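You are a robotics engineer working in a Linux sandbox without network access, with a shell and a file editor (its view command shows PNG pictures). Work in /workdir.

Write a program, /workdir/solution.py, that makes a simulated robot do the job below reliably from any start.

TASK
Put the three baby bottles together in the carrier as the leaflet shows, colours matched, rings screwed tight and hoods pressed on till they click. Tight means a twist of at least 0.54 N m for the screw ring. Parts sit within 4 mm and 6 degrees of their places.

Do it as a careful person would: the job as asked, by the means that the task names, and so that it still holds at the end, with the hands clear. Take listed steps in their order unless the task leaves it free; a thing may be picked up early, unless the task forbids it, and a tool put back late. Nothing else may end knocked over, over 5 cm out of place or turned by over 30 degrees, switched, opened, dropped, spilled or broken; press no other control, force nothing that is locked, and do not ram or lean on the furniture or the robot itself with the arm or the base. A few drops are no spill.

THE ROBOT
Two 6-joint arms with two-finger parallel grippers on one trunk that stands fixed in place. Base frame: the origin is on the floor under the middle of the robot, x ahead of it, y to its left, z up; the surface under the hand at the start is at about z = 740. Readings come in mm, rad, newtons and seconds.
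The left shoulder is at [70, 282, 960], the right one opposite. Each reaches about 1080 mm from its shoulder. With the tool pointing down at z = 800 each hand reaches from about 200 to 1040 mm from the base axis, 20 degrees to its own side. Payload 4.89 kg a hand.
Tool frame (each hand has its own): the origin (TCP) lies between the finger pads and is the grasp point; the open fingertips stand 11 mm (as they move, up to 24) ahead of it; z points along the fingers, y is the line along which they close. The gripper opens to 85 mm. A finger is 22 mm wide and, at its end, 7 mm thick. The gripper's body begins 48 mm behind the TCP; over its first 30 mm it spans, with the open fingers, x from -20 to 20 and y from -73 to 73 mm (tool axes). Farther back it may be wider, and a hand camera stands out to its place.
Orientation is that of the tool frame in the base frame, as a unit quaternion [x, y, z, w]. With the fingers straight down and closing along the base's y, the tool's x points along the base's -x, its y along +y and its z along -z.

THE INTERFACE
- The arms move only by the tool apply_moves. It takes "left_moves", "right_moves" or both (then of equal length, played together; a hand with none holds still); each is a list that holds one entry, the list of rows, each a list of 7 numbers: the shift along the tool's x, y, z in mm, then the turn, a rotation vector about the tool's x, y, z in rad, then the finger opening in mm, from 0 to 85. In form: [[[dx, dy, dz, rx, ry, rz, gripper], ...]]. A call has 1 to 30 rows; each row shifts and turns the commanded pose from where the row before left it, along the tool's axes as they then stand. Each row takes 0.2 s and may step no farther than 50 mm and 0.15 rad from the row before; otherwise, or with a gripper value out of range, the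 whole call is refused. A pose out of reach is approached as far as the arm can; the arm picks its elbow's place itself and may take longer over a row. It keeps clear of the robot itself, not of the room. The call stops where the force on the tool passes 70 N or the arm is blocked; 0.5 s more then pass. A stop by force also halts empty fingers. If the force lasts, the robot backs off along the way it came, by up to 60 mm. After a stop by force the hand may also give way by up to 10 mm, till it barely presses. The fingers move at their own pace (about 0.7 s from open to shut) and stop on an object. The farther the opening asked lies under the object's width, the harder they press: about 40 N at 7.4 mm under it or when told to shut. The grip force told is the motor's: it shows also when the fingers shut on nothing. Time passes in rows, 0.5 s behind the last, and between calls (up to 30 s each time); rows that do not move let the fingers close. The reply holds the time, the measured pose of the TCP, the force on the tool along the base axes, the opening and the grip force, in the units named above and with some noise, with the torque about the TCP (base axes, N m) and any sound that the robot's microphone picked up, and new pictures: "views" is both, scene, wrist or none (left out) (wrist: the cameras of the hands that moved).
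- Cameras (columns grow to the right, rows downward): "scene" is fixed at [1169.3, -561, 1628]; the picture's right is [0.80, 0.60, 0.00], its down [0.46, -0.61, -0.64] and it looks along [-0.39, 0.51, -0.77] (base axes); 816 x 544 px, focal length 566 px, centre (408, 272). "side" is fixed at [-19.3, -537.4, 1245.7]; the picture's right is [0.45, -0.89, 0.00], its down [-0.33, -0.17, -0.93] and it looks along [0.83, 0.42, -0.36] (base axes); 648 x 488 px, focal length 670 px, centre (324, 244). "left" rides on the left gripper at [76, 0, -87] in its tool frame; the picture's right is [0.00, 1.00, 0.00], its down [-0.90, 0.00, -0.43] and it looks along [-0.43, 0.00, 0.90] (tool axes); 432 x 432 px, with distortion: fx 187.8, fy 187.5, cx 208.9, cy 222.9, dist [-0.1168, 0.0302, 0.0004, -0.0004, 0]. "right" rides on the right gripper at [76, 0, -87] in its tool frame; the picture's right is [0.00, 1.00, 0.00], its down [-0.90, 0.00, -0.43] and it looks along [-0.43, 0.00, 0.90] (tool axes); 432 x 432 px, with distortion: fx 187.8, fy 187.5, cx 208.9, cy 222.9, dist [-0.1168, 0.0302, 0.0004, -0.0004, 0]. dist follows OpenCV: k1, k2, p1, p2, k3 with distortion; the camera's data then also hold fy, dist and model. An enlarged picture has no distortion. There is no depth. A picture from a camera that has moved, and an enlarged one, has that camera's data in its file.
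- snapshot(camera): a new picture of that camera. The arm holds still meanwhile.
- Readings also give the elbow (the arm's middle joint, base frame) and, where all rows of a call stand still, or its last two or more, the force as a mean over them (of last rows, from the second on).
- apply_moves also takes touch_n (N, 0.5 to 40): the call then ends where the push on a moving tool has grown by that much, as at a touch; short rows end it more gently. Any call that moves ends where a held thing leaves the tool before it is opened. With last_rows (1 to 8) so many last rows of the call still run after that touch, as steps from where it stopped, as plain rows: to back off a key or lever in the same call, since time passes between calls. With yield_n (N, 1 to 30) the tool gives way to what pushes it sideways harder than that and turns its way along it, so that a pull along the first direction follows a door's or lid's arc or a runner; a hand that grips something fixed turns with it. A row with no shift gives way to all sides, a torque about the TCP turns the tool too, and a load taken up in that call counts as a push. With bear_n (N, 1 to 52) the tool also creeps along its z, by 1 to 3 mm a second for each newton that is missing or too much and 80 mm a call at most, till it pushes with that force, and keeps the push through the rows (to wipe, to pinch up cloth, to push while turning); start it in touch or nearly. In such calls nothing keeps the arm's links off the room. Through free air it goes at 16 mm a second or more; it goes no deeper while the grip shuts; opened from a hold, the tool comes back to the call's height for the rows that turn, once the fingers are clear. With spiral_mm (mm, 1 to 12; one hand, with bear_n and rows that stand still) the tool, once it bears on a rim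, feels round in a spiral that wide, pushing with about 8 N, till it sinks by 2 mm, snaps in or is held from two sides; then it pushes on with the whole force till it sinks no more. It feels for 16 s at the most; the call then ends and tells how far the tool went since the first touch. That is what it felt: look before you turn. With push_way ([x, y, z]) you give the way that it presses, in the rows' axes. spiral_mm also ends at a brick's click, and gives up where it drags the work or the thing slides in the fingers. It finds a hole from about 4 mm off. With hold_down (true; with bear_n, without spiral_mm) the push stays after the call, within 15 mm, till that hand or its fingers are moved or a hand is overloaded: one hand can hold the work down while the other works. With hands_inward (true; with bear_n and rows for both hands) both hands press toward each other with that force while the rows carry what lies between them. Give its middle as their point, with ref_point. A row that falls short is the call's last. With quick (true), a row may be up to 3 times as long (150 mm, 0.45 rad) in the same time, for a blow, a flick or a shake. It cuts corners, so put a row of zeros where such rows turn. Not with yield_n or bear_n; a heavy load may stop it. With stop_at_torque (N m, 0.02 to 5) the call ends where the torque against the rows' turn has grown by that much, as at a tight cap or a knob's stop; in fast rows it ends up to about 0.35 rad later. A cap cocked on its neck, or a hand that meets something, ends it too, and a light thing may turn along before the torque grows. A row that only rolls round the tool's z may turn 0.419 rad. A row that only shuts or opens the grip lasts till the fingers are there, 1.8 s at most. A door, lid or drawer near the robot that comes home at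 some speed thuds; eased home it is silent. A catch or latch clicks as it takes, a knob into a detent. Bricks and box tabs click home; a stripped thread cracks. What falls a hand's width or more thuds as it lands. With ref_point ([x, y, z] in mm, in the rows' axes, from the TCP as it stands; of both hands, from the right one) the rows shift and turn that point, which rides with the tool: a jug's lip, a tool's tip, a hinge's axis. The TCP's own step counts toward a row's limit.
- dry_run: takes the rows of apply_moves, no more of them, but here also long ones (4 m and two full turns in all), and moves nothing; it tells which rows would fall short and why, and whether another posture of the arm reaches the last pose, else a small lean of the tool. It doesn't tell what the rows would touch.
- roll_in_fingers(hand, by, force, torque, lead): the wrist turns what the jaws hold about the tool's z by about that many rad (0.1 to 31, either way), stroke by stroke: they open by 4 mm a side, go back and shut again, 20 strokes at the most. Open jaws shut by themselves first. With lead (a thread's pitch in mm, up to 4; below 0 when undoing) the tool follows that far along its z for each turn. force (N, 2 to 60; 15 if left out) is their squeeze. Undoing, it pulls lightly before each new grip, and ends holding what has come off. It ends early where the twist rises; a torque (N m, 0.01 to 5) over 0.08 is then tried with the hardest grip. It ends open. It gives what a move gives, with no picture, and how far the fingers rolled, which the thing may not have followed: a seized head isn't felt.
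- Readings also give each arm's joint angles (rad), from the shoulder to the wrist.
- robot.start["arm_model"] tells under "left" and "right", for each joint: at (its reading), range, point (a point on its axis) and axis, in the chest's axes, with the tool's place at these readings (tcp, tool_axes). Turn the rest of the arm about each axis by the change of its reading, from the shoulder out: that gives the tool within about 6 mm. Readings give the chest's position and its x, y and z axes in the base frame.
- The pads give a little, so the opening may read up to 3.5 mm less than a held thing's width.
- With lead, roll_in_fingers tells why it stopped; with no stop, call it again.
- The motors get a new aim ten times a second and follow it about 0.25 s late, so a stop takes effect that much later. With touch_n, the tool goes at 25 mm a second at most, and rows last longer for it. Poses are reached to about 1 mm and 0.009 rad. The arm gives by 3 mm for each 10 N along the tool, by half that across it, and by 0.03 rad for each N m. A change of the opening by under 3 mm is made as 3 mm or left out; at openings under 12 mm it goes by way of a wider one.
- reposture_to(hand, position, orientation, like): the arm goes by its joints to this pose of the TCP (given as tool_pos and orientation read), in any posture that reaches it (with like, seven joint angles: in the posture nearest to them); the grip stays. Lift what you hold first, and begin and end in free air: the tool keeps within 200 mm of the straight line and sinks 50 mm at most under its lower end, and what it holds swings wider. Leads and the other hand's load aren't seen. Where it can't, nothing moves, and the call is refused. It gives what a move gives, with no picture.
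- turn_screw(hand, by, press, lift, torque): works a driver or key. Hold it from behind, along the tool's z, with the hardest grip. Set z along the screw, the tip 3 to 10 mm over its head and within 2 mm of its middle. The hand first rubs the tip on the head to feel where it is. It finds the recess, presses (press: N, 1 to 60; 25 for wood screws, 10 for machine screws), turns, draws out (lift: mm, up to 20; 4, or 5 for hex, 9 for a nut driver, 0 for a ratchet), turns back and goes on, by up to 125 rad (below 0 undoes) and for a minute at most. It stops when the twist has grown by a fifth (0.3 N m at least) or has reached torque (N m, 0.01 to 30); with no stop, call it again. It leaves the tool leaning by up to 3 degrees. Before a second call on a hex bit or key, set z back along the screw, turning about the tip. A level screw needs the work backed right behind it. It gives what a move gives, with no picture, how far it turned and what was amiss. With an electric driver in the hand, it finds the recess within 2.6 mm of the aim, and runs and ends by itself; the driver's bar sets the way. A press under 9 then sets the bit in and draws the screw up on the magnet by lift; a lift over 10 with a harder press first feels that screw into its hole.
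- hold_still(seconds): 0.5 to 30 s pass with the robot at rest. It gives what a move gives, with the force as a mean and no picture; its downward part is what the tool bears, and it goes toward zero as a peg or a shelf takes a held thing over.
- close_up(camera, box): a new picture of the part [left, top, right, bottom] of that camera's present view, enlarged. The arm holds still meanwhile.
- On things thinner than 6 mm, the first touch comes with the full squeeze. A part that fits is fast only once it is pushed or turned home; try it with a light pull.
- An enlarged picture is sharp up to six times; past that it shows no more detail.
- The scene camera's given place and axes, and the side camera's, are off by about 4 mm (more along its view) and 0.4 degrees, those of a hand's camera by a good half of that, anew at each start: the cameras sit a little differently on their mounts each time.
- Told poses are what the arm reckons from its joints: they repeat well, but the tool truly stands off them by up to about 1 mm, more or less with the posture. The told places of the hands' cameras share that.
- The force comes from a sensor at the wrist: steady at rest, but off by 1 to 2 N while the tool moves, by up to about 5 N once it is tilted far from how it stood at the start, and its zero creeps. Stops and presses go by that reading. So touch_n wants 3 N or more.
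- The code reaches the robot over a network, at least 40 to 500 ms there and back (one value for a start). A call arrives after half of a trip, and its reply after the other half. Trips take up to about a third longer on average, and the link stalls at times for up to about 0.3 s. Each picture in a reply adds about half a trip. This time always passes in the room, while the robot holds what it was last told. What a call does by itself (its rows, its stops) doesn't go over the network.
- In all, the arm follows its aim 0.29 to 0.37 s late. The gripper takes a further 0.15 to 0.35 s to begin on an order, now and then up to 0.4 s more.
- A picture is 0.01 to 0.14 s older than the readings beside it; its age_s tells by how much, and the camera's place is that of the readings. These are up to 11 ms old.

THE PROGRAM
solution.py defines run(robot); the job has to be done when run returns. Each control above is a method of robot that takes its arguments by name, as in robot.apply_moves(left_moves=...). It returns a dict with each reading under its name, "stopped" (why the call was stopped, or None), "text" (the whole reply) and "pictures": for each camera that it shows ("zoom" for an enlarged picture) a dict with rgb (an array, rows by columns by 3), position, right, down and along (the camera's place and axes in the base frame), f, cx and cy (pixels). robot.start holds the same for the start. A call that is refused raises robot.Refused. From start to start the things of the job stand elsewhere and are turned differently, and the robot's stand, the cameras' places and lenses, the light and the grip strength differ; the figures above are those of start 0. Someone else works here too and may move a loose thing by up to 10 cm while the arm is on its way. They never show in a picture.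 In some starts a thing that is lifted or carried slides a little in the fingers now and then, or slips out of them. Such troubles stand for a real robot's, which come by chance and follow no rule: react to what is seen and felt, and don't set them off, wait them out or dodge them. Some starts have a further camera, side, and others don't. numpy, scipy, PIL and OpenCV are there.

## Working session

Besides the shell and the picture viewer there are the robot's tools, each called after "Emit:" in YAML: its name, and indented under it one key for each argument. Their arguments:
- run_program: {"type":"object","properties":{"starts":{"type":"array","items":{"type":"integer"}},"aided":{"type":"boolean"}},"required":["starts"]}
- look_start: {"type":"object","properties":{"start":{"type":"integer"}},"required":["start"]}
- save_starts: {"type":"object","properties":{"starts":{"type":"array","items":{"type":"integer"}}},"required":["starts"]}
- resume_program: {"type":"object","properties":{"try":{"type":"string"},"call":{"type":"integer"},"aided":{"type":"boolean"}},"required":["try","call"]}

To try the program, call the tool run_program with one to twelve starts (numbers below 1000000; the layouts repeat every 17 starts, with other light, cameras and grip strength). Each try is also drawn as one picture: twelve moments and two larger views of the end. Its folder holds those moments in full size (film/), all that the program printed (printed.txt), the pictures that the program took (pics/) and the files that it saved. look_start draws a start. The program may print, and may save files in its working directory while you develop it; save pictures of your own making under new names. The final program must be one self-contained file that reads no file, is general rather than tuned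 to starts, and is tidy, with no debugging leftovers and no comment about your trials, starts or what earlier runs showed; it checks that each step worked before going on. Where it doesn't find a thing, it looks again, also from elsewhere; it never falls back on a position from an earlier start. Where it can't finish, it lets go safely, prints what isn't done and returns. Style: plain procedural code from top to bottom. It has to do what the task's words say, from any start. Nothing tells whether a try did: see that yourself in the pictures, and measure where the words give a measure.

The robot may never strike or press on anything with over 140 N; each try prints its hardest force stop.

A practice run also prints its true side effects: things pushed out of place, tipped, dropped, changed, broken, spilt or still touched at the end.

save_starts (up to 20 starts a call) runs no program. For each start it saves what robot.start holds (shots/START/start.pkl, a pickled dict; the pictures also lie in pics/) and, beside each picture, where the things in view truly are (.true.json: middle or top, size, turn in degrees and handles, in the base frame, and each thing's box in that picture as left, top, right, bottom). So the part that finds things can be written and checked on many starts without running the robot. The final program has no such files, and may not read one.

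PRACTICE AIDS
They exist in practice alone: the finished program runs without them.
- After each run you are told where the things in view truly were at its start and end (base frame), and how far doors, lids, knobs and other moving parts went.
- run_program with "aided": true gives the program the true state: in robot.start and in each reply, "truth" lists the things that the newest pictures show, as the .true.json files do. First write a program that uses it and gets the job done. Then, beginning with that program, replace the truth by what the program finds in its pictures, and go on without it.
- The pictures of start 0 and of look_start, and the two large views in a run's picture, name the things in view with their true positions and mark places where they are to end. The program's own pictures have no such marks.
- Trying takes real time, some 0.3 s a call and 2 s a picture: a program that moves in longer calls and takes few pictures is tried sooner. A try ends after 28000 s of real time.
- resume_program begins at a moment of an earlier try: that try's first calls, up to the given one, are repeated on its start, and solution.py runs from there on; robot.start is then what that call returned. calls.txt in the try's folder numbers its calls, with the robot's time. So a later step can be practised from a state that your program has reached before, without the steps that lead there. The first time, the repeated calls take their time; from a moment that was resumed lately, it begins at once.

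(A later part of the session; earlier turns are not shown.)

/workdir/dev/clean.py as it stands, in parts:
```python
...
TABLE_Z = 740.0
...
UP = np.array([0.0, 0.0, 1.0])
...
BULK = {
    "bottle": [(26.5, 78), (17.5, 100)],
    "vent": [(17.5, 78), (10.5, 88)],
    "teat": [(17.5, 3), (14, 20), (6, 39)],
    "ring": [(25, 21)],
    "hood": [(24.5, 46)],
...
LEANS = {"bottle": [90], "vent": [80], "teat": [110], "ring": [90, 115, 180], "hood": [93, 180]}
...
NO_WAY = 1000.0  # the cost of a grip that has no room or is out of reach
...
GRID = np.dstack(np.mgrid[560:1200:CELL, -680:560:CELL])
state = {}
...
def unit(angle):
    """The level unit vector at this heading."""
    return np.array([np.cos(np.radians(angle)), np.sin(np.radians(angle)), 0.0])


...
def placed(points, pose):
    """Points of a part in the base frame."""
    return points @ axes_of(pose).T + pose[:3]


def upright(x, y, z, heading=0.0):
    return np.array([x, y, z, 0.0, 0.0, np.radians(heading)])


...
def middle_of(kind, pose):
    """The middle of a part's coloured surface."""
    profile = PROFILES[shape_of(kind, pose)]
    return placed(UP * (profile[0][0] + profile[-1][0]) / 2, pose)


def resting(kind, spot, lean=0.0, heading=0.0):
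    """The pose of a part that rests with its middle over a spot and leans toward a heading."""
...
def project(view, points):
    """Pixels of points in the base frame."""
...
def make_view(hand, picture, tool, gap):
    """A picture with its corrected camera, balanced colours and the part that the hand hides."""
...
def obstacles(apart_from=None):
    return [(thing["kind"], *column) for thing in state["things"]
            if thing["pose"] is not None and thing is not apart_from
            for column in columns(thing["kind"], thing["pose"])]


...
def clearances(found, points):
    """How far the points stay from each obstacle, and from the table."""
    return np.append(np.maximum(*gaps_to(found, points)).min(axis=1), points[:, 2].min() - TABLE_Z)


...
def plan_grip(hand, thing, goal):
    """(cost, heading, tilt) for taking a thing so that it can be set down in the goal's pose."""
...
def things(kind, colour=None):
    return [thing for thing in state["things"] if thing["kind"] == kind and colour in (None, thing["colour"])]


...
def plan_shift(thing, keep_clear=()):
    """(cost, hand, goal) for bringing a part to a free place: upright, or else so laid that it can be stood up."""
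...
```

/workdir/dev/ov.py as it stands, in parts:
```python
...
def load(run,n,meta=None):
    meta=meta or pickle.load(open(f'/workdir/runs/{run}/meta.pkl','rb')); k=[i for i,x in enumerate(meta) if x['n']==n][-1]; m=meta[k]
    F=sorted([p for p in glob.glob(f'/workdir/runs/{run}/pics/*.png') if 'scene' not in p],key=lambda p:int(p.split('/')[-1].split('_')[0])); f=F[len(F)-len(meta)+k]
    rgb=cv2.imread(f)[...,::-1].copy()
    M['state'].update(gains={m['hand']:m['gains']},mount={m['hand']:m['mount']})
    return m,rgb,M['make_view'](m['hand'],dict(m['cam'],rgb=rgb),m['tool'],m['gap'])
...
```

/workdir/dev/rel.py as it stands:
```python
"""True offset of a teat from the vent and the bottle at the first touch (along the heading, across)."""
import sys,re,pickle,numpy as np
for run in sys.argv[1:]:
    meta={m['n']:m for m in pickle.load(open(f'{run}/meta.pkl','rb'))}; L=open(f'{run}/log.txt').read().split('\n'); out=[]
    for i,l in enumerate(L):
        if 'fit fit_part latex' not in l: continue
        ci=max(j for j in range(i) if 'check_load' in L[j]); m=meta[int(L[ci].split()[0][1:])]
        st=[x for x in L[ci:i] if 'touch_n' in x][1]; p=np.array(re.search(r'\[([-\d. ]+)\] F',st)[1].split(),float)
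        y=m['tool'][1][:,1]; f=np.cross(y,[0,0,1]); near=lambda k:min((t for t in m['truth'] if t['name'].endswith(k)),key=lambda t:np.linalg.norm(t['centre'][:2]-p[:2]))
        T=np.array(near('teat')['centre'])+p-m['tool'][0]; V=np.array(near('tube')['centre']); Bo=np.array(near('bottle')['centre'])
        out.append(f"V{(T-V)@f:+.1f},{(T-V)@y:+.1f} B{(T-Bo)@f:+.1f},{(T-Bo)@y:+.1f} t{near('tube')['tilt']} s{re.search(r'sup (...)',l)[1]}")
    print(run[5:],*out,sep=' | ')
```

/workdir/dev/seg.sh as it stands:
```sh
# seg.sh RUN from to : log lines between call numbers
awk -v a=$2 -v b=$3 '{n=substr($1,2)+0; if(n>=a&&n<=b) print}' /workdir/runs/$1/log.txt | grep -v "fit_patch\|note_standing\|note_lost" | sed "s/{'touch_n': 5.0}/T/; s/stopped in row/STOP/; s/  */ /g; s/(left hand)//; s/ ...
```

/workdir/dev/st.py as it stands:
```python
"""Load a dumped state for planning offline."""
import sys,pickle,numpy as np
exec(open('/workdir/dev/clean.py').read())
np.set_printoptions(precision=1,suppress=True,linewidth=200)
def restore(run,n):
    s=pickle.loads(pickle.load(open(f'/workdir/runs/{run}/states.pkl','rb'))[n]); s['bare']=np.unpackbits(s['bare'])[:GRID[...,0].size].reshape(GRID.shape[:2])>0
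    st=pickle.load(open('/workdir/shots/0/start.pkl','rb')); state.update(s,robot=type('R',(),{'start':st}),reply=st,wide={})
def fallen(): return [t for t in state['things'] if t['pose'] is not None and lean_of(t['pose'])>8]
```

Emit:
run_program:
  starts: [208,209,210,211,212,213,214,215]
  aided: true

```text
start 208: the program ran to its end; ended at 766 s after 426 calls; force stops 0; side effects: none; picture: runs/029_start208/film.png
truly, at the start (base frame, mm): bottle carrier middle [848.0, -58.0, 757.0], turned -94.0 degrees; vented bottle middle [842.0, 220.0, 790.0], turned -70.0 degrees; vent tube middle [980.0, 191.0, 795.0], turned -57.0 degrees; latex teat middle [727.0, 334.0, 759.0], turned -108.0 degrees; vented bottle middle [750.0, 86.0, 790.0], turned -83.0 degrees; vent tube middle [1015.0, 136.0, 795.0], turned -57.0 degrees; latex teat middle [753.0, 216.0, 759.0], turned -98.0 degrees; vented bottle middle [823.0, 343.0, 790.0], turned -114.0 degrees; vent tube middle [1051.0, 82.0, 795.0], turned -57.0 degrees; latex teat middle [662.0, 161.0, 759.0], turned -106.0 degrees; screw ring middle [694.0, -338.0, 750.0], turned -110.0 degrees; bottle hood middle [910.0, -351.0, 763.0], turned -89.0 degrees; screw ring middle [682.0, -169.0, 750.0], turned -87.0 degrees; bottle hood middle [782.0, -456.0, 763.0], turned -85.0 degrees; screw ring middle [785.0, -337.0, 750.0], turned -54.0 degrees; bottle hood middle [891.0, -276.0, 763.0], turned -83.0 degrees
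truly, at the end (base frame, mm): bottle carrier middle [798.0, -123.0, 757.0], turned -94.0 degrees; vented bottle middle [805.0, -33.0, 796.0], turned -102.0 degrees; vent tube middle [793.0, -215.0, 815.0], turned -77.0 degrees; latex teat middle [798.0, -125.0, 868.0], turned -148.0 degrees; vented bottle middle [799.0, -124.0, 796.0], turned -115.0 degrees; vent tube middle [798.0, -124.0, 815.0], turned -59.0 degrees; latex teat middle [805.0, -33.0, 868.0], turned -125.0 degrees; vented bottle middle [793.0, -214.0, 796.0], turned -164.0 degrees; vent tube middle [806.0, -33.0, 815.0], turned -65.0 degrees; latex teat middle [793.0, -215.0, 868.0], turned -145.0 degrees; screw ring middle [805.0, -33.0, 845.0], turned 98.0 degrees; bottle hood middle [805.0, -33.0, 872.0], turned -57.0 degrees; screw ring middle [799.0, -124.0, 845.0], turned 89.0 degrees; bottle hood middle [799.0, -124.0, 872.0], turned -63.0 degrees; screw ring middle [793.0, -214.0, 845.0], turned 132.0 degrees; bottle hood middle [793.0, -214.0, 872.0], turned -73.0 degrees
Trying again: the latex teat has moved.
All three bottles are put together.

start 209: the program ran to its end; ended at 876 s after 412 calls; force stops 0; side effects: none; picture: runs/029_start209/film.png
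truly, at the start (base frame, mm): bottle carrier middle [831.0, -87.0, 757.0], turned -102.0 degrees; vented bottle middle [861.0, 237.0, 790.0], turned -85.0 degrees; vent tube middle [986.0, 237.0, 795.0], turned -79.0 degrees; latex teat middle [677.0, 316.0, 759.0], turned -77.0 degrees; vented bottle middle [808.0, 149.0, 790.0], turned -96.0 degrees; vent tube middle [998.0, 173.0, 795.0], turned -79.0 degrees; latex teat middle [689.0, 239.0, 759.0], turned -77.0 degrees; vented bottle middle [846.0, 325.0, 790.0], turned -83.0 degrees; vent tube middle [1011.0, 110.0, 795.0], turned -79.0 degrees; latex teat middle [720.0, 100.0, 759.0], turned -58.0 degrees; screw ring middle [809.0, -442.0, 750.0], turned -81.0 degrees; bottle hood middle [820.0, -360.0, 763.0], turned -104.0 degrees; screw ring middle [678.0, -259.0, 750.0], turned -100.0 degrees; bottle hood middle [902.0, -424.0, 763.0], turned -78.0 degrees; screw ring middle [806.0, -281.0, 750.0], turned -87.0 degrees; bottle hood middle [876.0, -287.0, 763.0], turned -87.0 degrees
truly, at the end (base frame, mm): bottle carrier middle [811.0, -77.0, 757.0], turned -90.0 degrees; vented bottle middle [812.0, 14.0, 796.0], turned -110.0 degrees; vent tube middle [811.0, -167.0, 815.0], turned -68.0 degrees; latex teat middle [811.0, -79.0, 868.0], turned -122.0 degrees; vented bottle middle [810.0, -78.0, 796.0], turned -129.0 degrees; vent tube middle [810.0, -78.0, 815.0], turned -71.0 degrees; latex teat middle [811.0, -168.0, 868.0], turned -111.0 degrees; vented bottle middle [811.0, -168.0, 796.0], turned -128.0 degrees; vent tube middle [812.0, 14.0, 815.0], turned -44.0 degrees; latex teat middle [812.0, 14.0, 868.0], turned -51.0 degrees; screw ring middle [812.0, 14.0, 845.0], turned 82.0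 degrees; bottle hood middle [812.0, 14.0, 872.0], turned -73.0 degrees; screw ring middle [810.0, -78.0, 845.0], turned 88.0 degrees; bottle hood middle [810.0, -78.0, 872.0], turned -53.0 degrees; screw ring middle [811.0, -168.0, 845.0], turned 139.0 degrees; bottle hood middle [811.0, -168.0, 872.0], turned -76.0 degrees
All three bottles are put together.

start 210: the program ran to its end; ended at 913 s after 425 calls; force stops 0; side effects: none; picture: runs/029_start210/film.png
truly, at the start (base frame, mm): bottle carrier middle [870.0, -86.0, 757.0], turned -96.0 degrees; vented bottle middle [819.0, 233.0, 790.0], turned -98.0 degrees; vent tube middle [945.0, 281.0, 795.0], turned -84.0 degrees; latex teat middle [705.0, 324.0, 759.0], turned -75.0 degrees; vented bottle middle [758.0, 50.0, 790.0], turned -105.0 degrees; vent tube middle [951.0, 217.0, 795.0], turned -84.0 degrees; latex teat middle [702.0, 225.0, 759.0], turned -93.0 degrees; vented bottle middle [791.0, 307.0, 790.0], turned -90.0 degrees; vent tube middle [958.0, 152.0, 795.0], turned -84.0 degrees; latex teat middle [827.0, 121.0, 759.0], turned -79.0 degrees; screw ring middle [720.0, -439.0, 750.0], turned -81.0 degrees; bottle hood middle [790.0, -317.0, 763.0], turned -78.0 degrees; screw ring middle [717.0, -196.0, 750.0], turned -72.0 degrees; bottle hood middle [811.0, -415.0, 763.0], turned -92.0 degrees; screw ring middle [692.0, -302.0, 750.0], turned -112.0 degrees; bottle hood middle [897.0, -270.0, 763.0], turned -97.0 degrees
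truly, at the end (base frame, mm): bottle carrier middle [820.0, -117.0, 757.0], turned -100.0 degrees; vented bottle middle [836.0, -28.0, 796.0], turned -140.0 degrees; vent tube middle [805.0, -206.0, 815.0], turned -81.0 degrees; latex teat middle [804.0, -207.0, 868.0], turned -118.0 degrees; vented bottle middle [820.0, -118.0, 796.0], turned -122.0 degrees; vent tube middle [819.0, -117.0, 815.0], turned -60.0 degrees; latex teat middle [819.0, -118.0, 868.0], turned -124.0 degrees; vented bottle middle [804.0, -207.0, 796.0], turned -143.0 degrees; vent tube middle [836.0, -28.0, 815.0], turned -74.0 degrees; latex teat middle [836.0, -28.0, 868.0], turned -123.0 degrees; screw ring middle [836.0, -28.0, 845.0], turned 121.0 degrees; bottle hood middle [836.0, -28.0, 872.0], turned -54.0 degrees; screw ring middle [820.0, -118.0, 845.0], turned 120.0 degrees; bottle hood middle [820.0, -118.0, 872.0], turned -63.0 degrees; screw ring middle [804.0, -207.0, 845.0], turned 61.0 degrees; bottle hood middle [804.0, -207.0, 872.0], turned -91.0 degrees
Trying again: the yellow hood slipped out of the fingers.
Trying again: the yellow hood has moved.
All three bottles are put together.

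start 211: the program ran to its end; ended at 842 s after 462 calls; force stops 0; side effects: none; picture: runs/029_start211/film.png
truly, at the start (base frame, mm): bottle carrier middle [906.0, -57.0, 757.0], turned -64.0 degrees; vented bottle middle [839.0, 230.0, 790.0], turned -90.0 degrees; vent tube middle [995.0, 306.0, 795.0], turned -119.0 degrees; latex teat middle [715.0, 282.0, 759.0], turned -85.0 degrees; vented bottle middle [748.0, 47.0, 790.0], turned -61.0 degrees; vent tube middle [963.0, 249.0, 795.0], turned -119.0 degrees; latex teat middle [826.0, 126.0, 759.0], turned -127.0 degrees; vented bottle middle [804.0, 347.0, 790.0], turned -110.0 degrees; vent tube middle [932.0, 192.0, 795.0], turned -119.0 degrees; latex teat middle [668.0, 87.0, 759.0], turned -95.0 degrees; screw ring middle [722.0, -453.0, 750.0], turned -63.0 degrees; bottle hood middle [797.0, -324.0, 763.0], turned -61.0 degrees; screw ring middle [746.0, -145.0, 750.0], turned -106.0 degrees; bottle hood middle [979.0, -305.0, 763.0], turned -70.0 degrees; screw ring middle [667.0, -358.0, 750.0], turned -102.0 degrees; bottle hood middle [879.0, -290.0, 763.0], turned -96.0 degrees
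truly, at the end (base frame, mm): bottle carrier middle [825.0, -67.0, 757.0], turned -68.0 degrees; vented bottle middle [791.0, 15.0, 796.0], turned -121.0 degrees; vent tube middle [790.0, 16.0, 815.0], turned 179.0 degrees; latex teat middle [826.0, -67.0, 868.0], turned -125.0 degrees; vented bottle middle [826.0, -67.0, 796.0], turned -88.0 degrees; vent tube middle [826.0, -67.0, 815.0], turned 155.0 degrees; latex teat middle [790.0, 16.0, 868.0], turned -154.0 degrees; vented bottle middle [858.0, -150.0, 796.0], turned -154.0 degrees; vent tube middle [857.0, -150.0, 815.0], turned -180.0 degrees; latex teat middle [858.0, -150.0, 868.0], turned -109.0 degrees; screw ring middle [791.0, 15.0, 845.0], turned 149.0 degrees; bottle hood middle [791.0, 15.0, 872.0], turned -32.0 degrees; screw ring middle [826.0, -67.0, 845.0], turned 69.0 degrees; bottle hood middle [826.0, -67.0, 872.0], turned -60.0 degrees; screw ring middle [858.0, -150.0, 845.0], turned 92.0 degrees; bottle hood middle [858.0, -150.0, 872.0], turned -90.0 degrees
Trying again: something is in the carrier's way.
Trying again: the latex teat has moved.
Trying again: the pink hood sat askew in the fingers.
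Trying again: the blue hood slipped out of the fingers.
All three bottles are put together.

start 212: the program ran to its end; ended at 904 s after 411 calls; force stops 0; side effects: none; picture: runs/029_start212/film.png
truly, at the start (base frame, mm): bottle carrier middle [867.0, -40.0, 757.0], turned -92.0 degrees; vented bottle middle [858.0, 222.0, 790.0], turned -103.0 degrees; vent tube middle [956.0, 308.0, 795.0], turned -94.0 degrees; latex teat middle [692.0, 301.0, 759.0], turned -126.0 degrees; vented bottle middle [699.0, 59.0, 790.0], turned -87.0 degrees; vent tube middle [952.0, 243.0, 795.0], turned -94.0 degrees; latex teat middle [715.0, 212.0, 759.0], turned -56.0 degrees; vented bottle middle [788.0, 353.0, 790.0], turned -84.0 degrees; vent tube middle [948.0, 178.0, 795.0], turned -94.0 degrees; latex teat middle [776.0, 167.0, 759.0], turned -84.0 degrees; screw ring middle [676.0, -400.0, 750.0], turned -69.0 degrees; bottle hood middle [891.0, -363.0, 763.0], turned -101.0 degrees; screw ring middle [712.0, -251.0, 750.0], turned -103.0 degrees; bottle hood middle [798.0, -397.0, 763.0], turned -84.0 degrees; screw ring middle [783.0, -262.0, 750.0], turned -93.0 degrees; bottle hood middle [894.0, -239.0, 763.0], turned -93.0 degrees
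truly, at the end (base frame, mm): bottle carrier middle [797.0, -60.0, 757.0], turned -96.0 degrees; vented bottle middle [806.0, 30.0, 796.0], turned -147.0 degrees; vent tube middle [788.0, -150.0, 815.0], turned -85.0 degrees; latex teat middle [788.0, -151.0, 868.0], turned -177.0 degrees; vented bottle middle [797.0, -61.0, 796.0], turned -103.0 degrees; vent tube middle [807.0, 30.0, 815.0], turned -67.0 degrees; latex teat middle [796.0, -61.0, 868.0], turned -94.0 degrees; vented bottle middle [788.0, -151.0, 796.0], turned -143.0 degrees; vent tube middle [797.0, -62.0, 815.0], turned -158.0 degrees; latex teat middle [807.0, 30.0, 868.0], turned -127.0 degrees; screw ring middle [806.0, 30.0, 845.0], turned 125.0 degrees; bottle hood middle [806.0, 30.0, 872.0], turned -67.0 degrees; screw ring middle [797.0, -61.0, 845.0], turned 90.0 degrees; bottle hood middle [797.0, -61.0, 872.0], turned -60.0 degrees; screw ring middle [788.0, -151.0, 845.0], turned 82.0 degrees; bottle hood middle [788.0, -151.0, 872.0], turned -85.0 degrees
All three bottles are put together.

start 213: the program ran to its end; ended at 765 s after 416 calls; force stops 0; side effects: none; picture: runs/029_start213/film.png
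truly, at the start (base frame, mm): bottle carrier middle [847.0, -54.0, 757.0], turned -118.0 degrees; vented bottle middle [796.0, 237.0, 790.0], turned -98.0 degrees; vent tube middle [973.0, 279.0, 795.0], turned -105.0 degrees; latex teat middle [740.0, 315.0, 759.0], turned -128.0 degrees; vented bottle middle [853.0, 142.0, 790.0], turned -95.0 degrees; vent tube middle [956.0, 216.0, 795.0], turned -105.0 degrees; latex teat middle [698.0, 83.0, 759.0], turned -54.0 degrees; vented bottle middle [823.0, 331.0, 790.0], turned -59.0 degrees; vent tube middle [940.0, 153.0, 795.0], turned -105.0 degrees; latex teat middle [743.0, 153.0, 759.0], turned -89.0 degrees; screw ring middle [730.0, -435.0, 750.0], turned -76.0 degrees; bottle hood middle [967.0, -270.0, 763.0], turned -116.0 degrees; screw ring middle [798.0, -276.0, 750.0], turned -98.0 degrees; bottle hood middle [951.0, -471.0, 763.0], turned -106.0 degrees; screw ring middle [676.0, -307.0, 750.0], turned -83.0 degrees; bottle hood middle [872.0, -261.0, 763.0], turned -76.0 degrees
truly, at the end (base frame, mm): bottle carrier middle [786.0, -72.0, 757.0], turned -95.0 degrees; vented bottle middle [796.0, 19.0, 796.0], turned -126.0 degrees; vent tube middle [795.0, 19.0, 815.0], turned -71.0 degrees; latex teat middle [779.0, -162.0, 868.0], turned 156.0 degrees; vented bottle middle [787.0, -73.0, 796.0], turned -137.0 degrees; vent tube middle [787.0, -73.0, 815.0], turned 159.0 degrees; latex teat middle [787.0, -73.0, 868.0], turned -85.0 degrees; vented bottle middle [779.0, -162.0, 796.0], turned -136.0 degrees; vent tube middle [779.0, -162.0, 815.0], turned 161.0 degrees; latex teat middle [795.0, 18.0, 868.0], turned -102.0 degrees; screw ring middle [796.0, 19.0, 845.0], turned 131.0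 degrees; bottle hood middle [796.0, 19.0, 872.0], turned -101.0 degrees; screw ring middle [787.0, -73.0, 845.0], turned 82.0 degrees; bottle hood middle [787.0, -73.0, 872.0], turned -84.0 degrees; screw ring middle [779.0, -162.0, 845.0], turned 72.0 degrees; bottle hood middle [779.0, -162.0, 872.0], turned -67.0 degrees
Trying again: the carrier is not yet within reach.
All three bottles are put together.

start 214: the program ran to its end; ended at 885 s after 429 calls; force stops 0; side effects: none; picture: runs/029_start214/film.png
truly, at the start (base frame, mm): bottle carrier middle [899.0, -75.0, 757.0], turned -105.0 degrees; vented bottle middle [814.0, 221.0, 790.0], turned -95.0 degrees; vent tube middle [934.0, 332.0, 795.0], turned -74.0 degrees; latex teat middle [722.0, 289.0, 759.0], turned -75.0 degrees; vented bottle middle [685.0, 55.0, 790.0], turned -99.0 degrees; vent tube middle [952.0, 270.0, 795.0], turned -74.0 degrees; latex teat middle [851.0, 157.0, 759.0], turned -83.0 degrees; vented bottle middle [840.0, 311.0, 790.0], turned -119.0 degrees; vent tube middle [969.0, 207.0, 795.0], turned -74.0 degrees; latex teat middle [755.0, 46.0, 759.0], turned -61.0 degrees; screw ring middle [712.0, -474.0, 750.0], turned -111.0 degrees; bottle hood middle [798.0, -391.0, 763.0], turned -76.0 degrees; screw ring middle [666.0, -178.0, 750.0], turned -93.0 degrees; bottle hood middle [991.0, -469.0, 763.0], turned -115.0 degrees; screw ring middle [787.0, -309.0, 750.0], turned -69.0 degrees; bottle hood middle [764.0, -183.0, 763.0], turned -109.0 degrees
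truly, at the end (base frame, mm): bottle carrier middle [820.0, -115.0, 757.0], turned -101.0 degrees; vented bottle middle [837.0, -27.0, 796.0], turned -145.0 degrees; vent tube middle [836.0, -27.0, 815.0], turned -106.0 degrees; latex teat middle [804.0, -205.0, 868.0], turned -137.0 degrees; vented bottle middle [821.0, -116.0, 796.0], turned -137.0 degrees; vent tube middle [821.0, -116.0, 815.0], turned -67.0 degrees; latex teat middle [836.0, -27.0, 868.0], turned -162.0 degrees; vented bottle middle [804.0, -205.0, 796.0], turned -179.0 degrees; vent tube middle [804.0, -205.0, 815.0], turned -77.0 degrees; latex teat middle [820.0, -117.0, 868.0], turned -97.0 degrees; screw ring middle [837.0, -27.0, 845.0], turned 85.0 degrees; bottle hood middle [837.0, -27.0, 872.0], turned -46.0 degrees; screw ring middle [821.0, -116.0, 845.0], turned 70.0 degrees; bottle hood middle [821.0, -116.0, 872.0], turned -96.0 degrees; screw ring middle [804.0, -205.0, 845.0], turned 139.0 degrees; bottle hood middle [804.0, -205.0, 872.0], turned -111.0 degrees
Trying again: the latex teat has moved.
All three bottles are put together.

start 215: the program ran to its end; ended at 946 s after 501 calls; force stops 0; side effects: none; picture: runs/029_start215/film.png
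truly, at the start (base frame, mm): bottle carrier middle [858.0, -75.0, 757.0], turned -78.0 degrees; vented bottle middle [896.0, 255.0, 790.0], turned -98.0 degrees; vent tube middle [1080.0, 283.0, 795.0], turned -115.0 degrees; latex teat middle [737.0, 328.0, 759.0], turned -84.0 degrees; vented bottle middle [802.0, 119.0, 790.0], turned -110.0 degrees; vent tube middle [1053.0, 223.0, 795.0], turned -115.0 degrees; latex teat middle [688.0, 218.0, 759.0], turned -87.0 degrees; vented bottle middle [811.0, 221.0, 790.0], turned -130.0 degrees; vent tube middle [1026.0, 164.0, 795.0], turned -115.0 degrees; latex teat middle [672.0, 123.0, 759.0], turned -71.0 degrees; screw ring middle [665.0, -414.0, 750.0], turned -84.0 degrees; bottle hood middle [779.0, -285.0, 763.0], turned -95.0 degrees; screw ring middle [667.0, -176.0, 750.0], turned -102.0 degrees; bottle hood middle [885.0, -369.0, 763.0], turned -82.0 degrees; screw ring middle [747.0, -355.0, 750.0], turned -97.0 degrees; bottle hood middle [852.0, -283.0, 763.0], turned -99.0 degrees
truly, at the end (base frame, mm): bottle carrier middle [828.0, -85.0, 757.0], turned -82.0 degrees; vented bottle middle [814.0, 4.0, 796.0], turned -138.0 degrees; vent tube middle [813.0, 5.0, 815.0], turned -142.0 degrees; latex teat middle [828.0, -86.0, 868.0], turned -124.0 degrees; vented bottle middle [827.0, -86.0, 796.0], turned -145.0 degrees; vent tube middle [827.0, -86.0, 815.0], turned 179.0 degrees; latex teat middle [814.0, 4.0, 868.0], turned 160.0 degrees; vented bottle middle [840.0, -176.0, 796.0], turned 178.0 degrees; vent tube middle [840.0, -175.0, 815.0], turned 179.0 degrees; latex teat middle [840.0, -175.0, 868.0], turned -110.0 degrees; screw ring middle [814.0, 4.0, 845.0], turned 122.0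 degrees; bottle hood middle [814.0, 4.0, 872.0], turned -70.0 degrees; screw ring middle [827.0, -86.0, 845.0], turned 87.0 degrees; bottle hood middle [827.0, -86.0, 872.0], turned -62.0 degrees; screw ring middle [840.0, -176.0, 845.0], turned 50.0 degrees; bottle hood middle [840.0, -176.0, 872.0], turned -98.0 degrees
Trying again: the yellow bottle slipped out of the fingers.
Trying again: the yellow bottle sat askew in the fingers.
Trying again: the latex teat slipped out of the fingers.
Trying again: the pink ring sat askew in the fingers.
All three bottles are put together.
```

View /workdir/runs/029_start215/film.png

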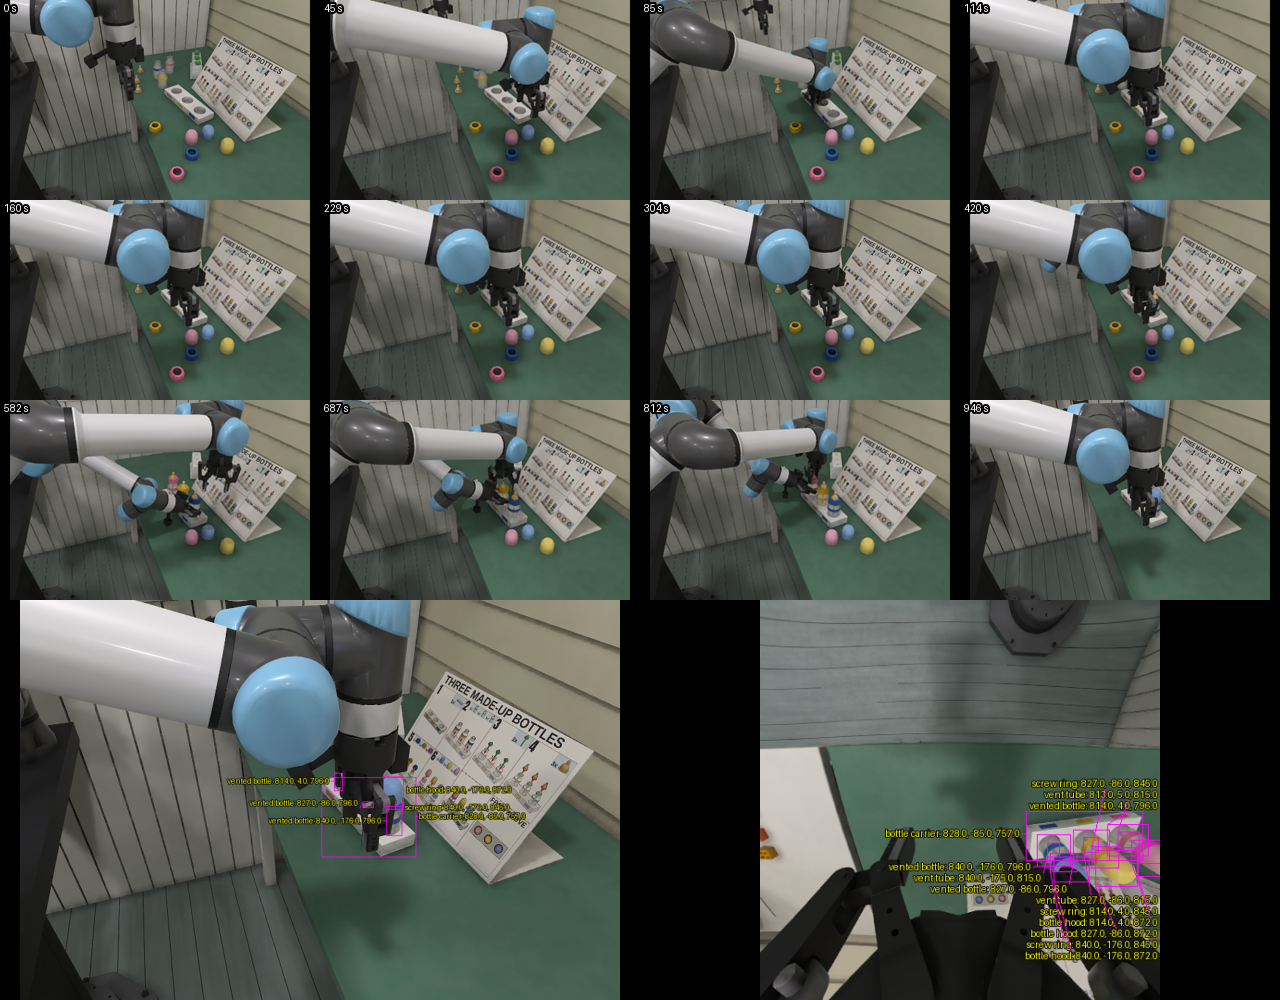

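```bash
cd /workdir && python3 dev/drops.py runs/029_* | cut -c1-330; python3 dev/rel.py runs/029_start20[89] runs/029_start21[0-4] 2>&1 | cut -c1-150; python3 dev/ringoff.py runs/029_* | awk '{print $1,$2,$8,$10,$13}' | column -c 200
```

```text
== 029_start208 
  185 fit_part teat yellow 33s: teat has moved@188
== 029_start209 
== 029_start210 
  379 fit_part hood yellow 58s: SLIP@387 ; upright ; hood has moved@395
== 029_start211 
  62 draw_carrier_near 70s: set_aside bottle ; something is in carrier's way@82
  183 fit_part teat blue 33s: teat has moved@186
  389 fit_part hood pink 52s: hood sat askew in fingers@404
  434 fit_part hood blue 45s: SLIP@442 ; upright
== 029_start212 
== 029_start213 
  56 draw_carrier_near 47s: carrier is not yet within reach@68
== 029_start214 
  60 draw_carrier_near 53s: set_aside hood
  205 fit_part teat pink 31s: teat has moved@208
== 029_start215 
  98 fit_part bottle yellow 65s: SLIP@106 ; upright ; bottle sat askew in fingers@128
  198 fit_part teat blue 45s: SLIP@206 ; (695,254,750)t109
  239 fit_part teat pink 91s: set_aside teat ; set_aside teat
  281 fit_part ring pink 55s: ring sat askew in fingers@296
029_start208 | V+1.9,+1.7 B+0.6,+2.0 t0 s1.0 | V+0.7,+0.2 B-1.0,-0.9 t0 s1.0 | V+0.1,-0.4 B-0.8,-0.8 t0 s1.0
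029_start209 | V+1.7,+1.0 B+0.8,+0.5 t0 s1.0 | V+0.2,+0.3 B-0.7,-0.1 t0 s1.0 | V+0.3,-0.8 B-0.7,-1.1 t0 s1.0
029_start210 | V+0.5,-0.4 B-0.9,-0.0 t0 s1.0 | V+0.0,-0.3 B-0.8,-0.9 t0 s1.0 | V-0.1,-0.6 B-1.0,-1.0 t0 s1.0
029_start211 | V+1.0,-0.4 B+0.1,-0.9 t0 s1.0 | V-0.4,+0.7 B-1.7,+1.2 t0 s1.0 | V+0.6,+0.9 B-0.4,+0.6 t0 s1.0
029_start212 | V+1.0,+0.3 B-0.3,+0.5 t0 s1.0 | V+0.5,+1.4 B-0.4,+1.0 t0 s1.0 | V+0.5,+0.8 B-0.5,+0.6 t0 s1.0
029_start213 | V+0.1,+0.0 B-0.7,-0.6 t0 s1.0 | V+1.0,+0.9 B-0.8,-0.1 t0 s1.0 | V+0.7,-0.1 B-0.2,-0.4 t0 s1.0
029_start214 | V+1.2,+0.6 B-0.2,+1.0 t0 s1.0 | V+0.7,-0.6 B+0.2,+0.4 t0 s1.0 | V-0.1,-0.0 B-1.1,-0.4 t0 s1.0bash: column: command not found
```

```bash
cd /workdir && for a in "029_start211 396 398" "029_start215 119 121" "029_start215 289 290"; do sh dev/seg.sh $a 150 | grep -v "fit_patch\|note_stand" | head -6; echo; done; sh dev/seg.sh 029_start213 56 68 150 | grep -v "fit_patch\|note_stand"
```

```text
[396 730] r 2 [ 797.6 -323.6 780.3] F [ 0.5 -0.5 0.8] Tz 0.04 gap 42.3 34.1 
[397 730] fit pick_up pink-hood sup 0.96 [ 796.9 -323.3 740. ] d [-0.2 0.4 0.] err [-0.1 0.7 0. ] tilt 0
[398 736] r 25 [789.3 15.8 939.1] F [ 0.7 -0.8 0.4] Tz 0.05 gap 42.3 25.3 

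[119 150] fit close_on yellow-bottle sup 1.00 [803. 119.8 740. ] d [ 0.1 -0.1 0.] err [0. 0.8 0. ] tilt 0
[120 152] l 2 [799.3 120.2 847.9] F [ 0. -0.5 0.2] Tz 0.0 gap 34.8 29.2 
[121 152] fit pick_up yellow-bottle sup 1.00 [803.3 120. 740. ] d [0.4 0.1 0.] err [0.3 1. 0. ] tilt 0

[289 463] fit pick_up pink-ring sup 1.02 [ 666.1 -413.2 740. ] d [0.1 0.8 0.] err [ 0.1 0.8 -0.5] tilt 0
[290 470] r 29 [813.8 3.5 925.1] F [1. 0.1 0.5] Tz -0.01 gap 47.2 32.0 

[56 43] r 15 [ 670.1 -399.4 1000.4] F [0.2 0. 1.4] Tz -0.02 gap 85.2 0.0 
[56 43] > draw_carrier_near
[56 43] > find_carrier right
[57 46] r 14 [680.6 -69.7 964.1] F [ 0.5 -1.4 1.4] Tz 0.02 gap 85.2 0.0 
[58 46] fit detect_carrier white-carrier sup 0.88 [846.4 -54.8 740. ] d [ 2.4 -2.8 0. 0. 0. 2.4] err [-0.6 -0.8 0. ] tilt 0
[60 52] r 15 [816. -39.5 850.6] F [-0.1 0. 1.4] Tz 0.01 gap 31.6 0.1 
[62 52] fit refit_carrier white-carrier sup 1.00 [846.9 -54. 740. ] d [0.5 0.8 0. 0. 0. 0.2] err [-0.1 -0. 0. ] tilt 0
[63 57] r 17 T [816. -37.6 797.8] F [ 0.5 -0.3 1.1] Tz -0.01 gap 31.6 0.1 STOP 16 : touch
[64 57] fit draw_carrier_near white-carrier sup 0.00 [846.9 -54. 740. ] d [0. 0. 0.] err [41.9 47. 0. ] tilt 0
[65 59] r 6 [816.5 -37.5 867.9] F [ 0.4 -0.1 1. ] Tz 0.0 gap 31.6 0.1 
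[65 59] > find_carrier right
[66 62] r 15 [680.5 -68.8 965.3] F [ 0.1 -0.2 1.6] Tz -0.02 gap 85.2 0.1 
[67 62] fit detect_carrier white-carrier sup 0.88 [ 806. -102.2 740. ] d [ 2. -6.2 0. 0. 0. 0.3] err [ 1. -1.2 0. ] tilt 0
[68 62] !!! TROUBLE the carrier is not yet within reach
[68 62] > draw_carrier_near
[68 62] > find_carrier right
```

```bash
cd /workdir && for a in "029_start211 399 399" "029_start215 122 128" "029_start215 291 291"; do sh dev/seg.sh $a 150 | grep -v "fit_patch\|note_stand" | head -14; echo; done
```

```text
[399 736] fit check_load pink-hood sup 0.49 [788.7 16.1 898.8] d [-0.1 0.4 0.] err [-1.5 1.1 1.8] tilt 1
[399 736] fit check_load pink-hood sup 0.97 [788.8 15.9 897.3] d [-0. 0.1 -1.5] err [-1.4 0.9 0.3] tilt 1
[399 736] fit check_load pink-hood sup 0.97 [788.9 16.2 897.2] d [ 0.1 0.4 -1.6 0.6 0.1 0. ] err [-1.2 0.9 0.2] tilt 1
[399 736] > put_down right [708. 112. 740.]

[122 156] l 14 [823.3 -82.8 894.5] F [ 0.5 -0.3 0.1] Tz -0.01 gap 34.8 29.7 
[123 156] fit check_load yellow-bottle sup 0.33 [827.7 -84.4 786.6] d [-0.1 -0.1 -0.] err [0.4 0.6 2.6] tilt 1
[123 156] fit check_load yellow-bottle sup 1.00 [827.7 -84.5 781.9] d [-0.1 -0.2 -4.7] err [ 0.4 0.6 -2.1] tilt 1
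[123 156] fit check_load yellow-bottle sup 1.00 [826.1 -83.8 783. ] d [-1.6 0.5 -3.6 0.3 0.7 0. ] err [-0.6 1. -1. ] tilt 1
[123 156] > put_down left [808. 200. 740.]
[124 160] l 18 [803.8 200.5 883.1] F [ 0.5 -0.3 0.1] Tz 0.01 gap 34.8 30.1 
[125 160] fit check_load yellow-bottle sup 1.00 [807.3 200.5 770.5] d [ 0. 0.2 -0.] err [ 0.5 0.5 -1.5] tilt 0
[125 160] fit check_load yellow-bottle sup 1.00 [807.3 200.5 770.8] d [0. 0.2 0.3] err [ 0.5 0.5 -1.2] tilt 0
[125 160] fit check_load yellow-bottle sup 1.00 [805.5 200.7 772.2] d [-1.7 0.4 1.8 0.1 0.6 0. ] err [-0.7 0.6 0.2] tilt 0
[126 165] l 16 T [804. 199.5 850.9] F [0.4 0.4 4.9] Tz -0.01 gap 34.8 29.5 
[127 167] l 5 [804.8 199.5 903.3] F [-0.1 0. -0.4] Tz -0.03 gap 48.0 0.0 
[128 167] fit put_down yellow-bottle sup 1.00 [807.7 199.7 740. ] d [-0.3 -0.3 0.] err [-0.3 0.7 0. ] tilt 0
[128 167] !!! TROUBLE the yellow bottle sat askew in the fingers
[128 167] > fit_part bottle yellow

[291 470] fit check_load pink-ring sup 0.10 [813.9 4.2 898.5] d [ 0. -0. -0.] err [ 1. 1.3 -4. ] tilt 0
[291 470] fit check_load pink-ring sup 0.95 [813.9 4.2 902.4] d [ 0. -0. 3.9] err [ 1. 1.2 -0.1] tilt 0
[291 470] fit check_load pink-ring sup 0.97 [813.3 3.9 903.1] d [-0.6 -0.3 4.6 0.3 -0.6 0. ] err [0.2 0.9 0.6] tilt 0
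[291 470] > put_down right [712. 108. 740.]
```

```bash
cd /workdir && for f in runs/01[2-9]*/log.txt runs/02[019]*/log.txt; do grep -A1 "!!! SLIP" $f | python3 -c "
import sys,re
L=sys.stdin.read().split('\n')
for i,l in enumerate(L):
    if 'SLIP' in l:
        now=L[i+1] if i+1<len(L) else ''
        f=[f'({a},{b},{c})t{d}' for a,b,c,d in re.findall(r'\[(-?\d+)\.0, (-?\d+)\.0, (-?\d+)\.0\], (\d+)',now) if int(d)>2]
        print('$f'[5:17],re.sub(r'\s+',' ',l)[:70].split('SLIP')[1],f)
"; done; python3 dev/drops.py runs/022_* | cut -c1-230
```

```text
018_start6/l  pink-bottle [825.8 127.8 789.8 0. 0. -0. ] ['(756,150,766)t90']
019_start111  None None []
019_start111  None None []
019_start111  None None []
019_start111  None None []
019_start113  pink-bottle [888.4 231.5 785.2 0. -0. 0. ] ['(907,188,766)t90']
019_start115  None None []
019_start115  None None []
019_start115  None None []
019_start6/l  None None []
021_start200  green-vent [928.8 249.3 841. -0. -0. 0. ] []
021_start200  latex-teat [691.5 238.7 869.6 -0. -0. 0. ] ['(701,189,751)t110']
029_start210  yellow-hood [ 809.9 -416.3 875.4 -0. 0. 0. ] []
029_start211  blue-hood [ 875.6 -272. 898.4 0. -0. 0. ] []
029_start215  yellow-bottle [804.6 104.1 784.8 -0. 0. 0. ] []
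029_start215  latex-teat [686.5 219.1 862.1 -0. -0. 0. ] ['(695,254,750)t109']
== 022_start204 
  73 fit_part bottle blue 113s: DROP@82 ; (852,296,766)t90 ; set_aside bottle ; set_aside bottle
  129 fit_part bottle yellow 85s: fingers did not get hold of bottle@135 ; DROP@150 ; upright ; bottle did not go down onto its seat@170 ; " ; " ; "
  233 fit_part teat blue 149s: DROP@241 ; (730,141,751)t110 ; DROP@255 ; (744,173,751)t110,(689,180,750)t109 ; DROP@273 ; (743,375,751)t110,(744,173,751)t110,(689,180,750)t109 ; set_aside teat
  310 fit_part teat pink 137s: set_aside teat ; set_aside teat ; fingers did not get hold of teat@330 ; set_aside teat
  381 fit_part ring blue 134s: DROP@389 ; upright ; set_aside ring ; set_aside ring ; right hand fell short of its goal@412 ; set_aside ring ; " ; set_aside ring ; " ; set_aside ring ; " ; set_aside ring ; ring did not go down ont
== 022_start205 
  74 fit_part bottle blue 179s: DROP@83 ; (849,369,766)t90 ; set_aside bottle ; SLIP@97 ; (840,376,766)t90 ; set_aside bottle ; set_aside bottle ; SLIP@124 ; (677,99,766)t90 ; set_aside bottle ; set_aside bottle
  171 fit_part bottle yellow 57s: DROP@179 ; upright ; bottle did not go down onto its seat@197 ; "
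  237 fit_part vent yellow 54s: DROP@245 ; (934,160,751)t80
  282 fit_part teat blue 134s: DROP@290 ; (720,394,751)t110 ; teat does not sit in its place@312
  354 fit_part teat yellow 91s: DROP@362 ; (720,394,751)t110 ; teat does not sit in its place@386 ; set_aside teat ; make_room ; set_aside hood ; set_aside teat ; make_room ; no room can be made for hand@402 ; set_aside teat ; mak
  402 fit_part teat pink 0s: set_aside teat ; make_room ; no room can be made for hand@402 ; set_aside teat ; make_room ; " ; set_aside teat ; make_room ; " ; set_aside teat ; make_room ; " ; set_aside teat ; make_room ; " ; set_a
  455 fit_part hood blue 55s: DROP@464 ; upright
== 022_start206 
  63 draw_carrier_near 57s: set_aside hood
  107 fit_part bottle yellow 49s: DROP@115 ; upright
  136 fit_part bottle pink 53s: DROP@145 ; upright
  182 fit_part vent yellow 143s: DROP@190 ; upright
  246 fit_part vent pink 525s: vent cannot be found@283 ; " ; " ; " ; " ; "
  491 fit_part teat yellow 60s: DROP@499 ; upright
  521 fit_part ring yellow 60s: DROP@530 ; upright
== 022_start207 
  93 fit_part bottle yellow 102s: DROP@101 ; (831,-102,799)t48 ; set_aside bottle ; set_aside bottle
  147 fit_part bottle pink 119s: DROP@155 ; (817,-13,799)t49 ; set_aside bottle ; SLIP@182 ; (740,90,766)t90 ; set_aside bottle
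  243 fit_part vent pink 129s: DROP@251 ; (840,63,769)t52 ; set_aside vent ; make_room ; set_aside teat ; set_aside vent ; make_room ; set_aside teat ; set_aside vent ; make_room ; set_aside teat ; set_aside vent ; make_room ; no 
  306 fit_part teat blue 83s: DROP@314 ; upright
  352 fit_part ring yellow 49s: ring did not go down onto its seat@366 ; "
  471 fit_part hood yellow 59s: hood sat askew in fingers@486
```

```bash
cd /workdir && cat > dev/noway.py <<'EOF'
"""Share of dropped parts (near their own place) for which the fixed things leave no way."""
exec(open('/workdir/dev/st.py').read())
import time
rng=np.random.default_rng(1); res={}; N=int(sys.argv[1]); bad=[]
def hull(kind,pose):
    P=[(r*unit(a)+UP*z) for r,top in BULK[kind] for z in (top-2,) for a in range(0,360,30)]
    P+=[(4 if kind=='vent' else BULK[kind][0][0])*unit(a)+UP*z for a in range(0,360,30) for z in (0,BULK[kind][0][1]/2)]
    return placed(np.array(P),pose)
for run in [f'029_start{n}' for n in range(208,216)]:
    D=pickle.load(open(f'/workdir/runs/{run}/states.pkl','rb'))
    for kind in sys.argv[2:]:
        cand=[]
        for n in D:
            restore(run,n)
            order=['bottle','vent','teat','ring','hood']
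            if all(len([t for t in things(k) if t['seat']])==3 for k in order[:order.index(kind)]) and any(not t['seat'] and t['pose'] is not None for t in things(kind)): cand.append(n)
        for i in range(N):
            n=cand[rng.integers(len(cand))]; restore(run,n)
            L=[t for t in things(kind) if not t['seat'] and t['pose'] is not None]; t=L[rng.integers(len(L))]
            state['things']=[x for x in state['things'] if x is t or x['seat'] or x['kind'] in('carrier','rack')]
            a=t['pose'][:2].copy(); c=things('carrier')[0]['pose'][:2]; a=a+(c-a)/np.linalg.norm(c-a)*rng.uniform(0,70)
            b=a+rng.normal(size=2)*45; h=rng.uniform(0,360); lean=rng.choice(LEANS[kind]); pose=None
            for s in np.linspace(1,-1,41):
                p=resting(kind,np.append(a+s*(b-a),TABLE_Z),lean,h)
                if clearances(obstacles(t),hull(kind,p))[:-1].min()>0: pose=p; break
            if pose is None or middle_of(kind,pose)[0]<630: continue
            t['pose']=pose; t['failed']=[]; state['bare']=(GRID[...,0]>620)&(GRID[...,0]<1050)&(GRID[...,1]<530)&(GRID[...,1]>-650)
            ok=kind=='vent' and plan_grip('left',t,upright(*[x for x in things('bottle')][0]['pose'][:2],TABLE_Z+31))[0]<NO_WAY or plan_shift(t)[0]<NO_WAY
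            res.setdefault(kind,[]).append(ok)
            if not ok:
                g=clearances(obstacles(t),hull(kind,pose))[:-1]; print(' ',run[9:],n,kind,middle_of(kind,pose)[:2],'lean',lean,'hd %.0f'%h,obstacles(t)[g.argmin()][0],'%.0f'%g.min(),flush=True); bad.append((run,n,kind,pose))
print({k:(len(v),round(1-np.mean(v),3)) for k,v in res.items()}); pickle.dump(bad,open('/tmp/bad_'+'_'.join(sys.argv[2:])+'.pkl','wb'))
EOF
time OMP_NUM_THREADS=1 timeout 550 python3 dev/noway.py 6 bottle vent teat ring hood
```

```text
  208 156 vent [1053.4   22.1] lean 80 hd 213 rack 7
  208 142 vent [1001.3   48. ] lean 80 hd 271 rack 5
  208 128 vent [924.7 129.5] lean 80 hd 69 rack 1
  209 145 vent [971.9  68.4] lean 80 hd 326 rack 2
  209 117 vent [1125.5  132. ] lean 80 hd 218 rack 35
  209 145 vent [1032.2  -36.4] lean 80 hd 46 rack 72
  210 119 vent [884.6 228.6] lean 80 hd 290 rack 1
  210 119 vent [888.5 208.5] lean 80 hd 77 rack 3
  210 410 hood [ 931.4 -176.8] lean 180 hd 330 carrier 55
  211 97 bottle [868.9 161.8] lean 90 hd 98 rack 2
  211 155 vent [1072.6  197.4] lean 80 hd 133 rack 36
  211 203 teat [840.4  65.3] lean 110 hd 298 carrier 3
  212 107 bottle [882.3 268.3] lean 90 hd 332 rack 2
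  212 149 vent [903.1 167.6] lean 80 hd 279 rack 5
  212 163 teat [754.4  91.6] lean 110 hd 196 carrier 2
  212 191 teat [783.1 101.5] lean 110 hd 155 carrier 3
  212 191 teat [802.6 101.1] lean 110 hd 311 carrier 10
  213 83 bottle [864.  165.3] lean 90 hd 56 rack 10
  213 127 vent [946.4 108.9] lean 80 hd 341 rack 1
  213 127 vent [1013.3  335.1] lean 80 hd 302 rack 3
  213 169 teat [768.4  84.4] lean 110 hd 12 carrier 0
  214 163 vent [882.5 243.1] lean 80 hd 86 rack 10
  214 208 teat [916.6 181.6] lean 110 hd 337 rack 2
  214 238 ring [ 806.7 -277.1] lean 90 hd 6 carrier 0
  215 170 vent [992.3 235.5] lean 80 hd 251 rack 8
{'bottle': (46, np.float64(0.065)), 'vent': (23, np.float64(0.609)), 'teat': (48, np.float64(0.125)), 'ring': (43, np.float64(0.023)), 'hood': (48, np.float64(0.021))}
real	7m28.422s
user	7m19.987s
sys	0m1.077s
```

```bash
cd /workdir && python3 - <<'EOF'
import pickle,cv2,numpy as np,glob,os
run='runs/029_start208'
M=pickle.load(open(f'{run}/meta.pkl','rb'))
print([ (m['n'],m['hand']) for m in M if 'dist' in m['cam'] and m['hand']=='left'][:20])
print(sorted(os.listdir(f'{run}/pics'))[:12])
L=open(f'{run}/log.txt').read().split('\n')
print([l[:50] for l in L if 'close_on left green' in l or 'fit_part teat' in l])
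EOF
```

```text
[(3, 'left'), (12, 'left'), (21, 'left'), (29, 'left'), (31, 'left'), (33, 'left'), (35, 'left'), (37, 'left'), (39, 'left'), (87, 'left'), (96, 'left'), (102, 'left'), (110, 'left'), (116, 'left'), (124, 'left'), (130, 'left'), (144, 'left'), (158, 'left'), (172, 'left'), (187, 'left')]
['000_left.json', '000_left.png', '000_right.json', '000_right.png', '000_scene.json', '000_scene.png', '000_side.json', '000_side.png', '002_left.json', '002_left.png', '003_zoom.json', '003_zoom.png']
['[128 161] > close_on left green-vent  -26.1 25', '[142 187] > close_on left green-vent  -40.6 35', '[156 213] > close_on left green-vent  -24.9 45', '[170 237] > fit_part teat blue', '[185 262] > fit_part teat yellow', '[188 269] > fit_part teat yellow', '[205 295] > fit_part teat pink']
```

```bash
cd /workdir && OMP_NUM_THREADS=1 python3 - <<'EOF'
exec(open('dev/st.py').read())
run='029_start208'; M={m['n']:m for m in pickle.load(open(f'runs/{run}/meta.pkl','rb'))}
restore(run,128); racks=[t['pose'].copy() for t in things('rack')]; print(np.array(racks))
ims=[]
for n in (12,21,130,158):
    m=M[n]; rgb=cv2.imread(f'runs/{run}/pics/{n-1:03d}_left.png')[...,::-1]
    v=make_view('left',dict(m['cam'],rgb=rgb),m['tool'],m['gap'])
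    c=project(v,np.array([racks[1][:3]+UP*30]))[0]; s=4 if n<100 else 2.2
    T=np.array([[s,0,300-s*c[0]],[0,s,300-s*c[1]]]); im=cv2.warpAffine(rgb[...,::-1].copy(),T,(600,600),flags=cv2.INTER_CUBIC)
    for r in racks:
        for z,col in ((66,(0,0,255)),(-11,(255,0,0))):
            P=project(v,np.array([r[:3]+40*unit(a)+UP*z for a in range(0,360,10)]))@T[:,:2].T+T[:,2]
            for p in P: cv2.circle(im,tuple(int(x) for x in p),1,col,-1)
    ims.append(im)
cv2.imwrite('dev/a.png',np.vstack([np.hstack(ims[:2]),np.hstack(ims[2:])]))
EOF
```

```text
[[ 982.2  188.8  751.     0.     0.     0. ]
 [1017.5  134.1  751.     0.     0.     0. ]
 [1052.    80.   751.     0.     0.     0. ]][ WARN:0@0.436] global loadsave.cpp:275 findDecoder imread_('runs/029_start208/pics/011_left.png'): can't open/read file: check file path/integrity
Traceback (most recent call last):
  File "<stdin>", line 6, in <module>
TypeError: 'NoneType' object is not subscriptable
```

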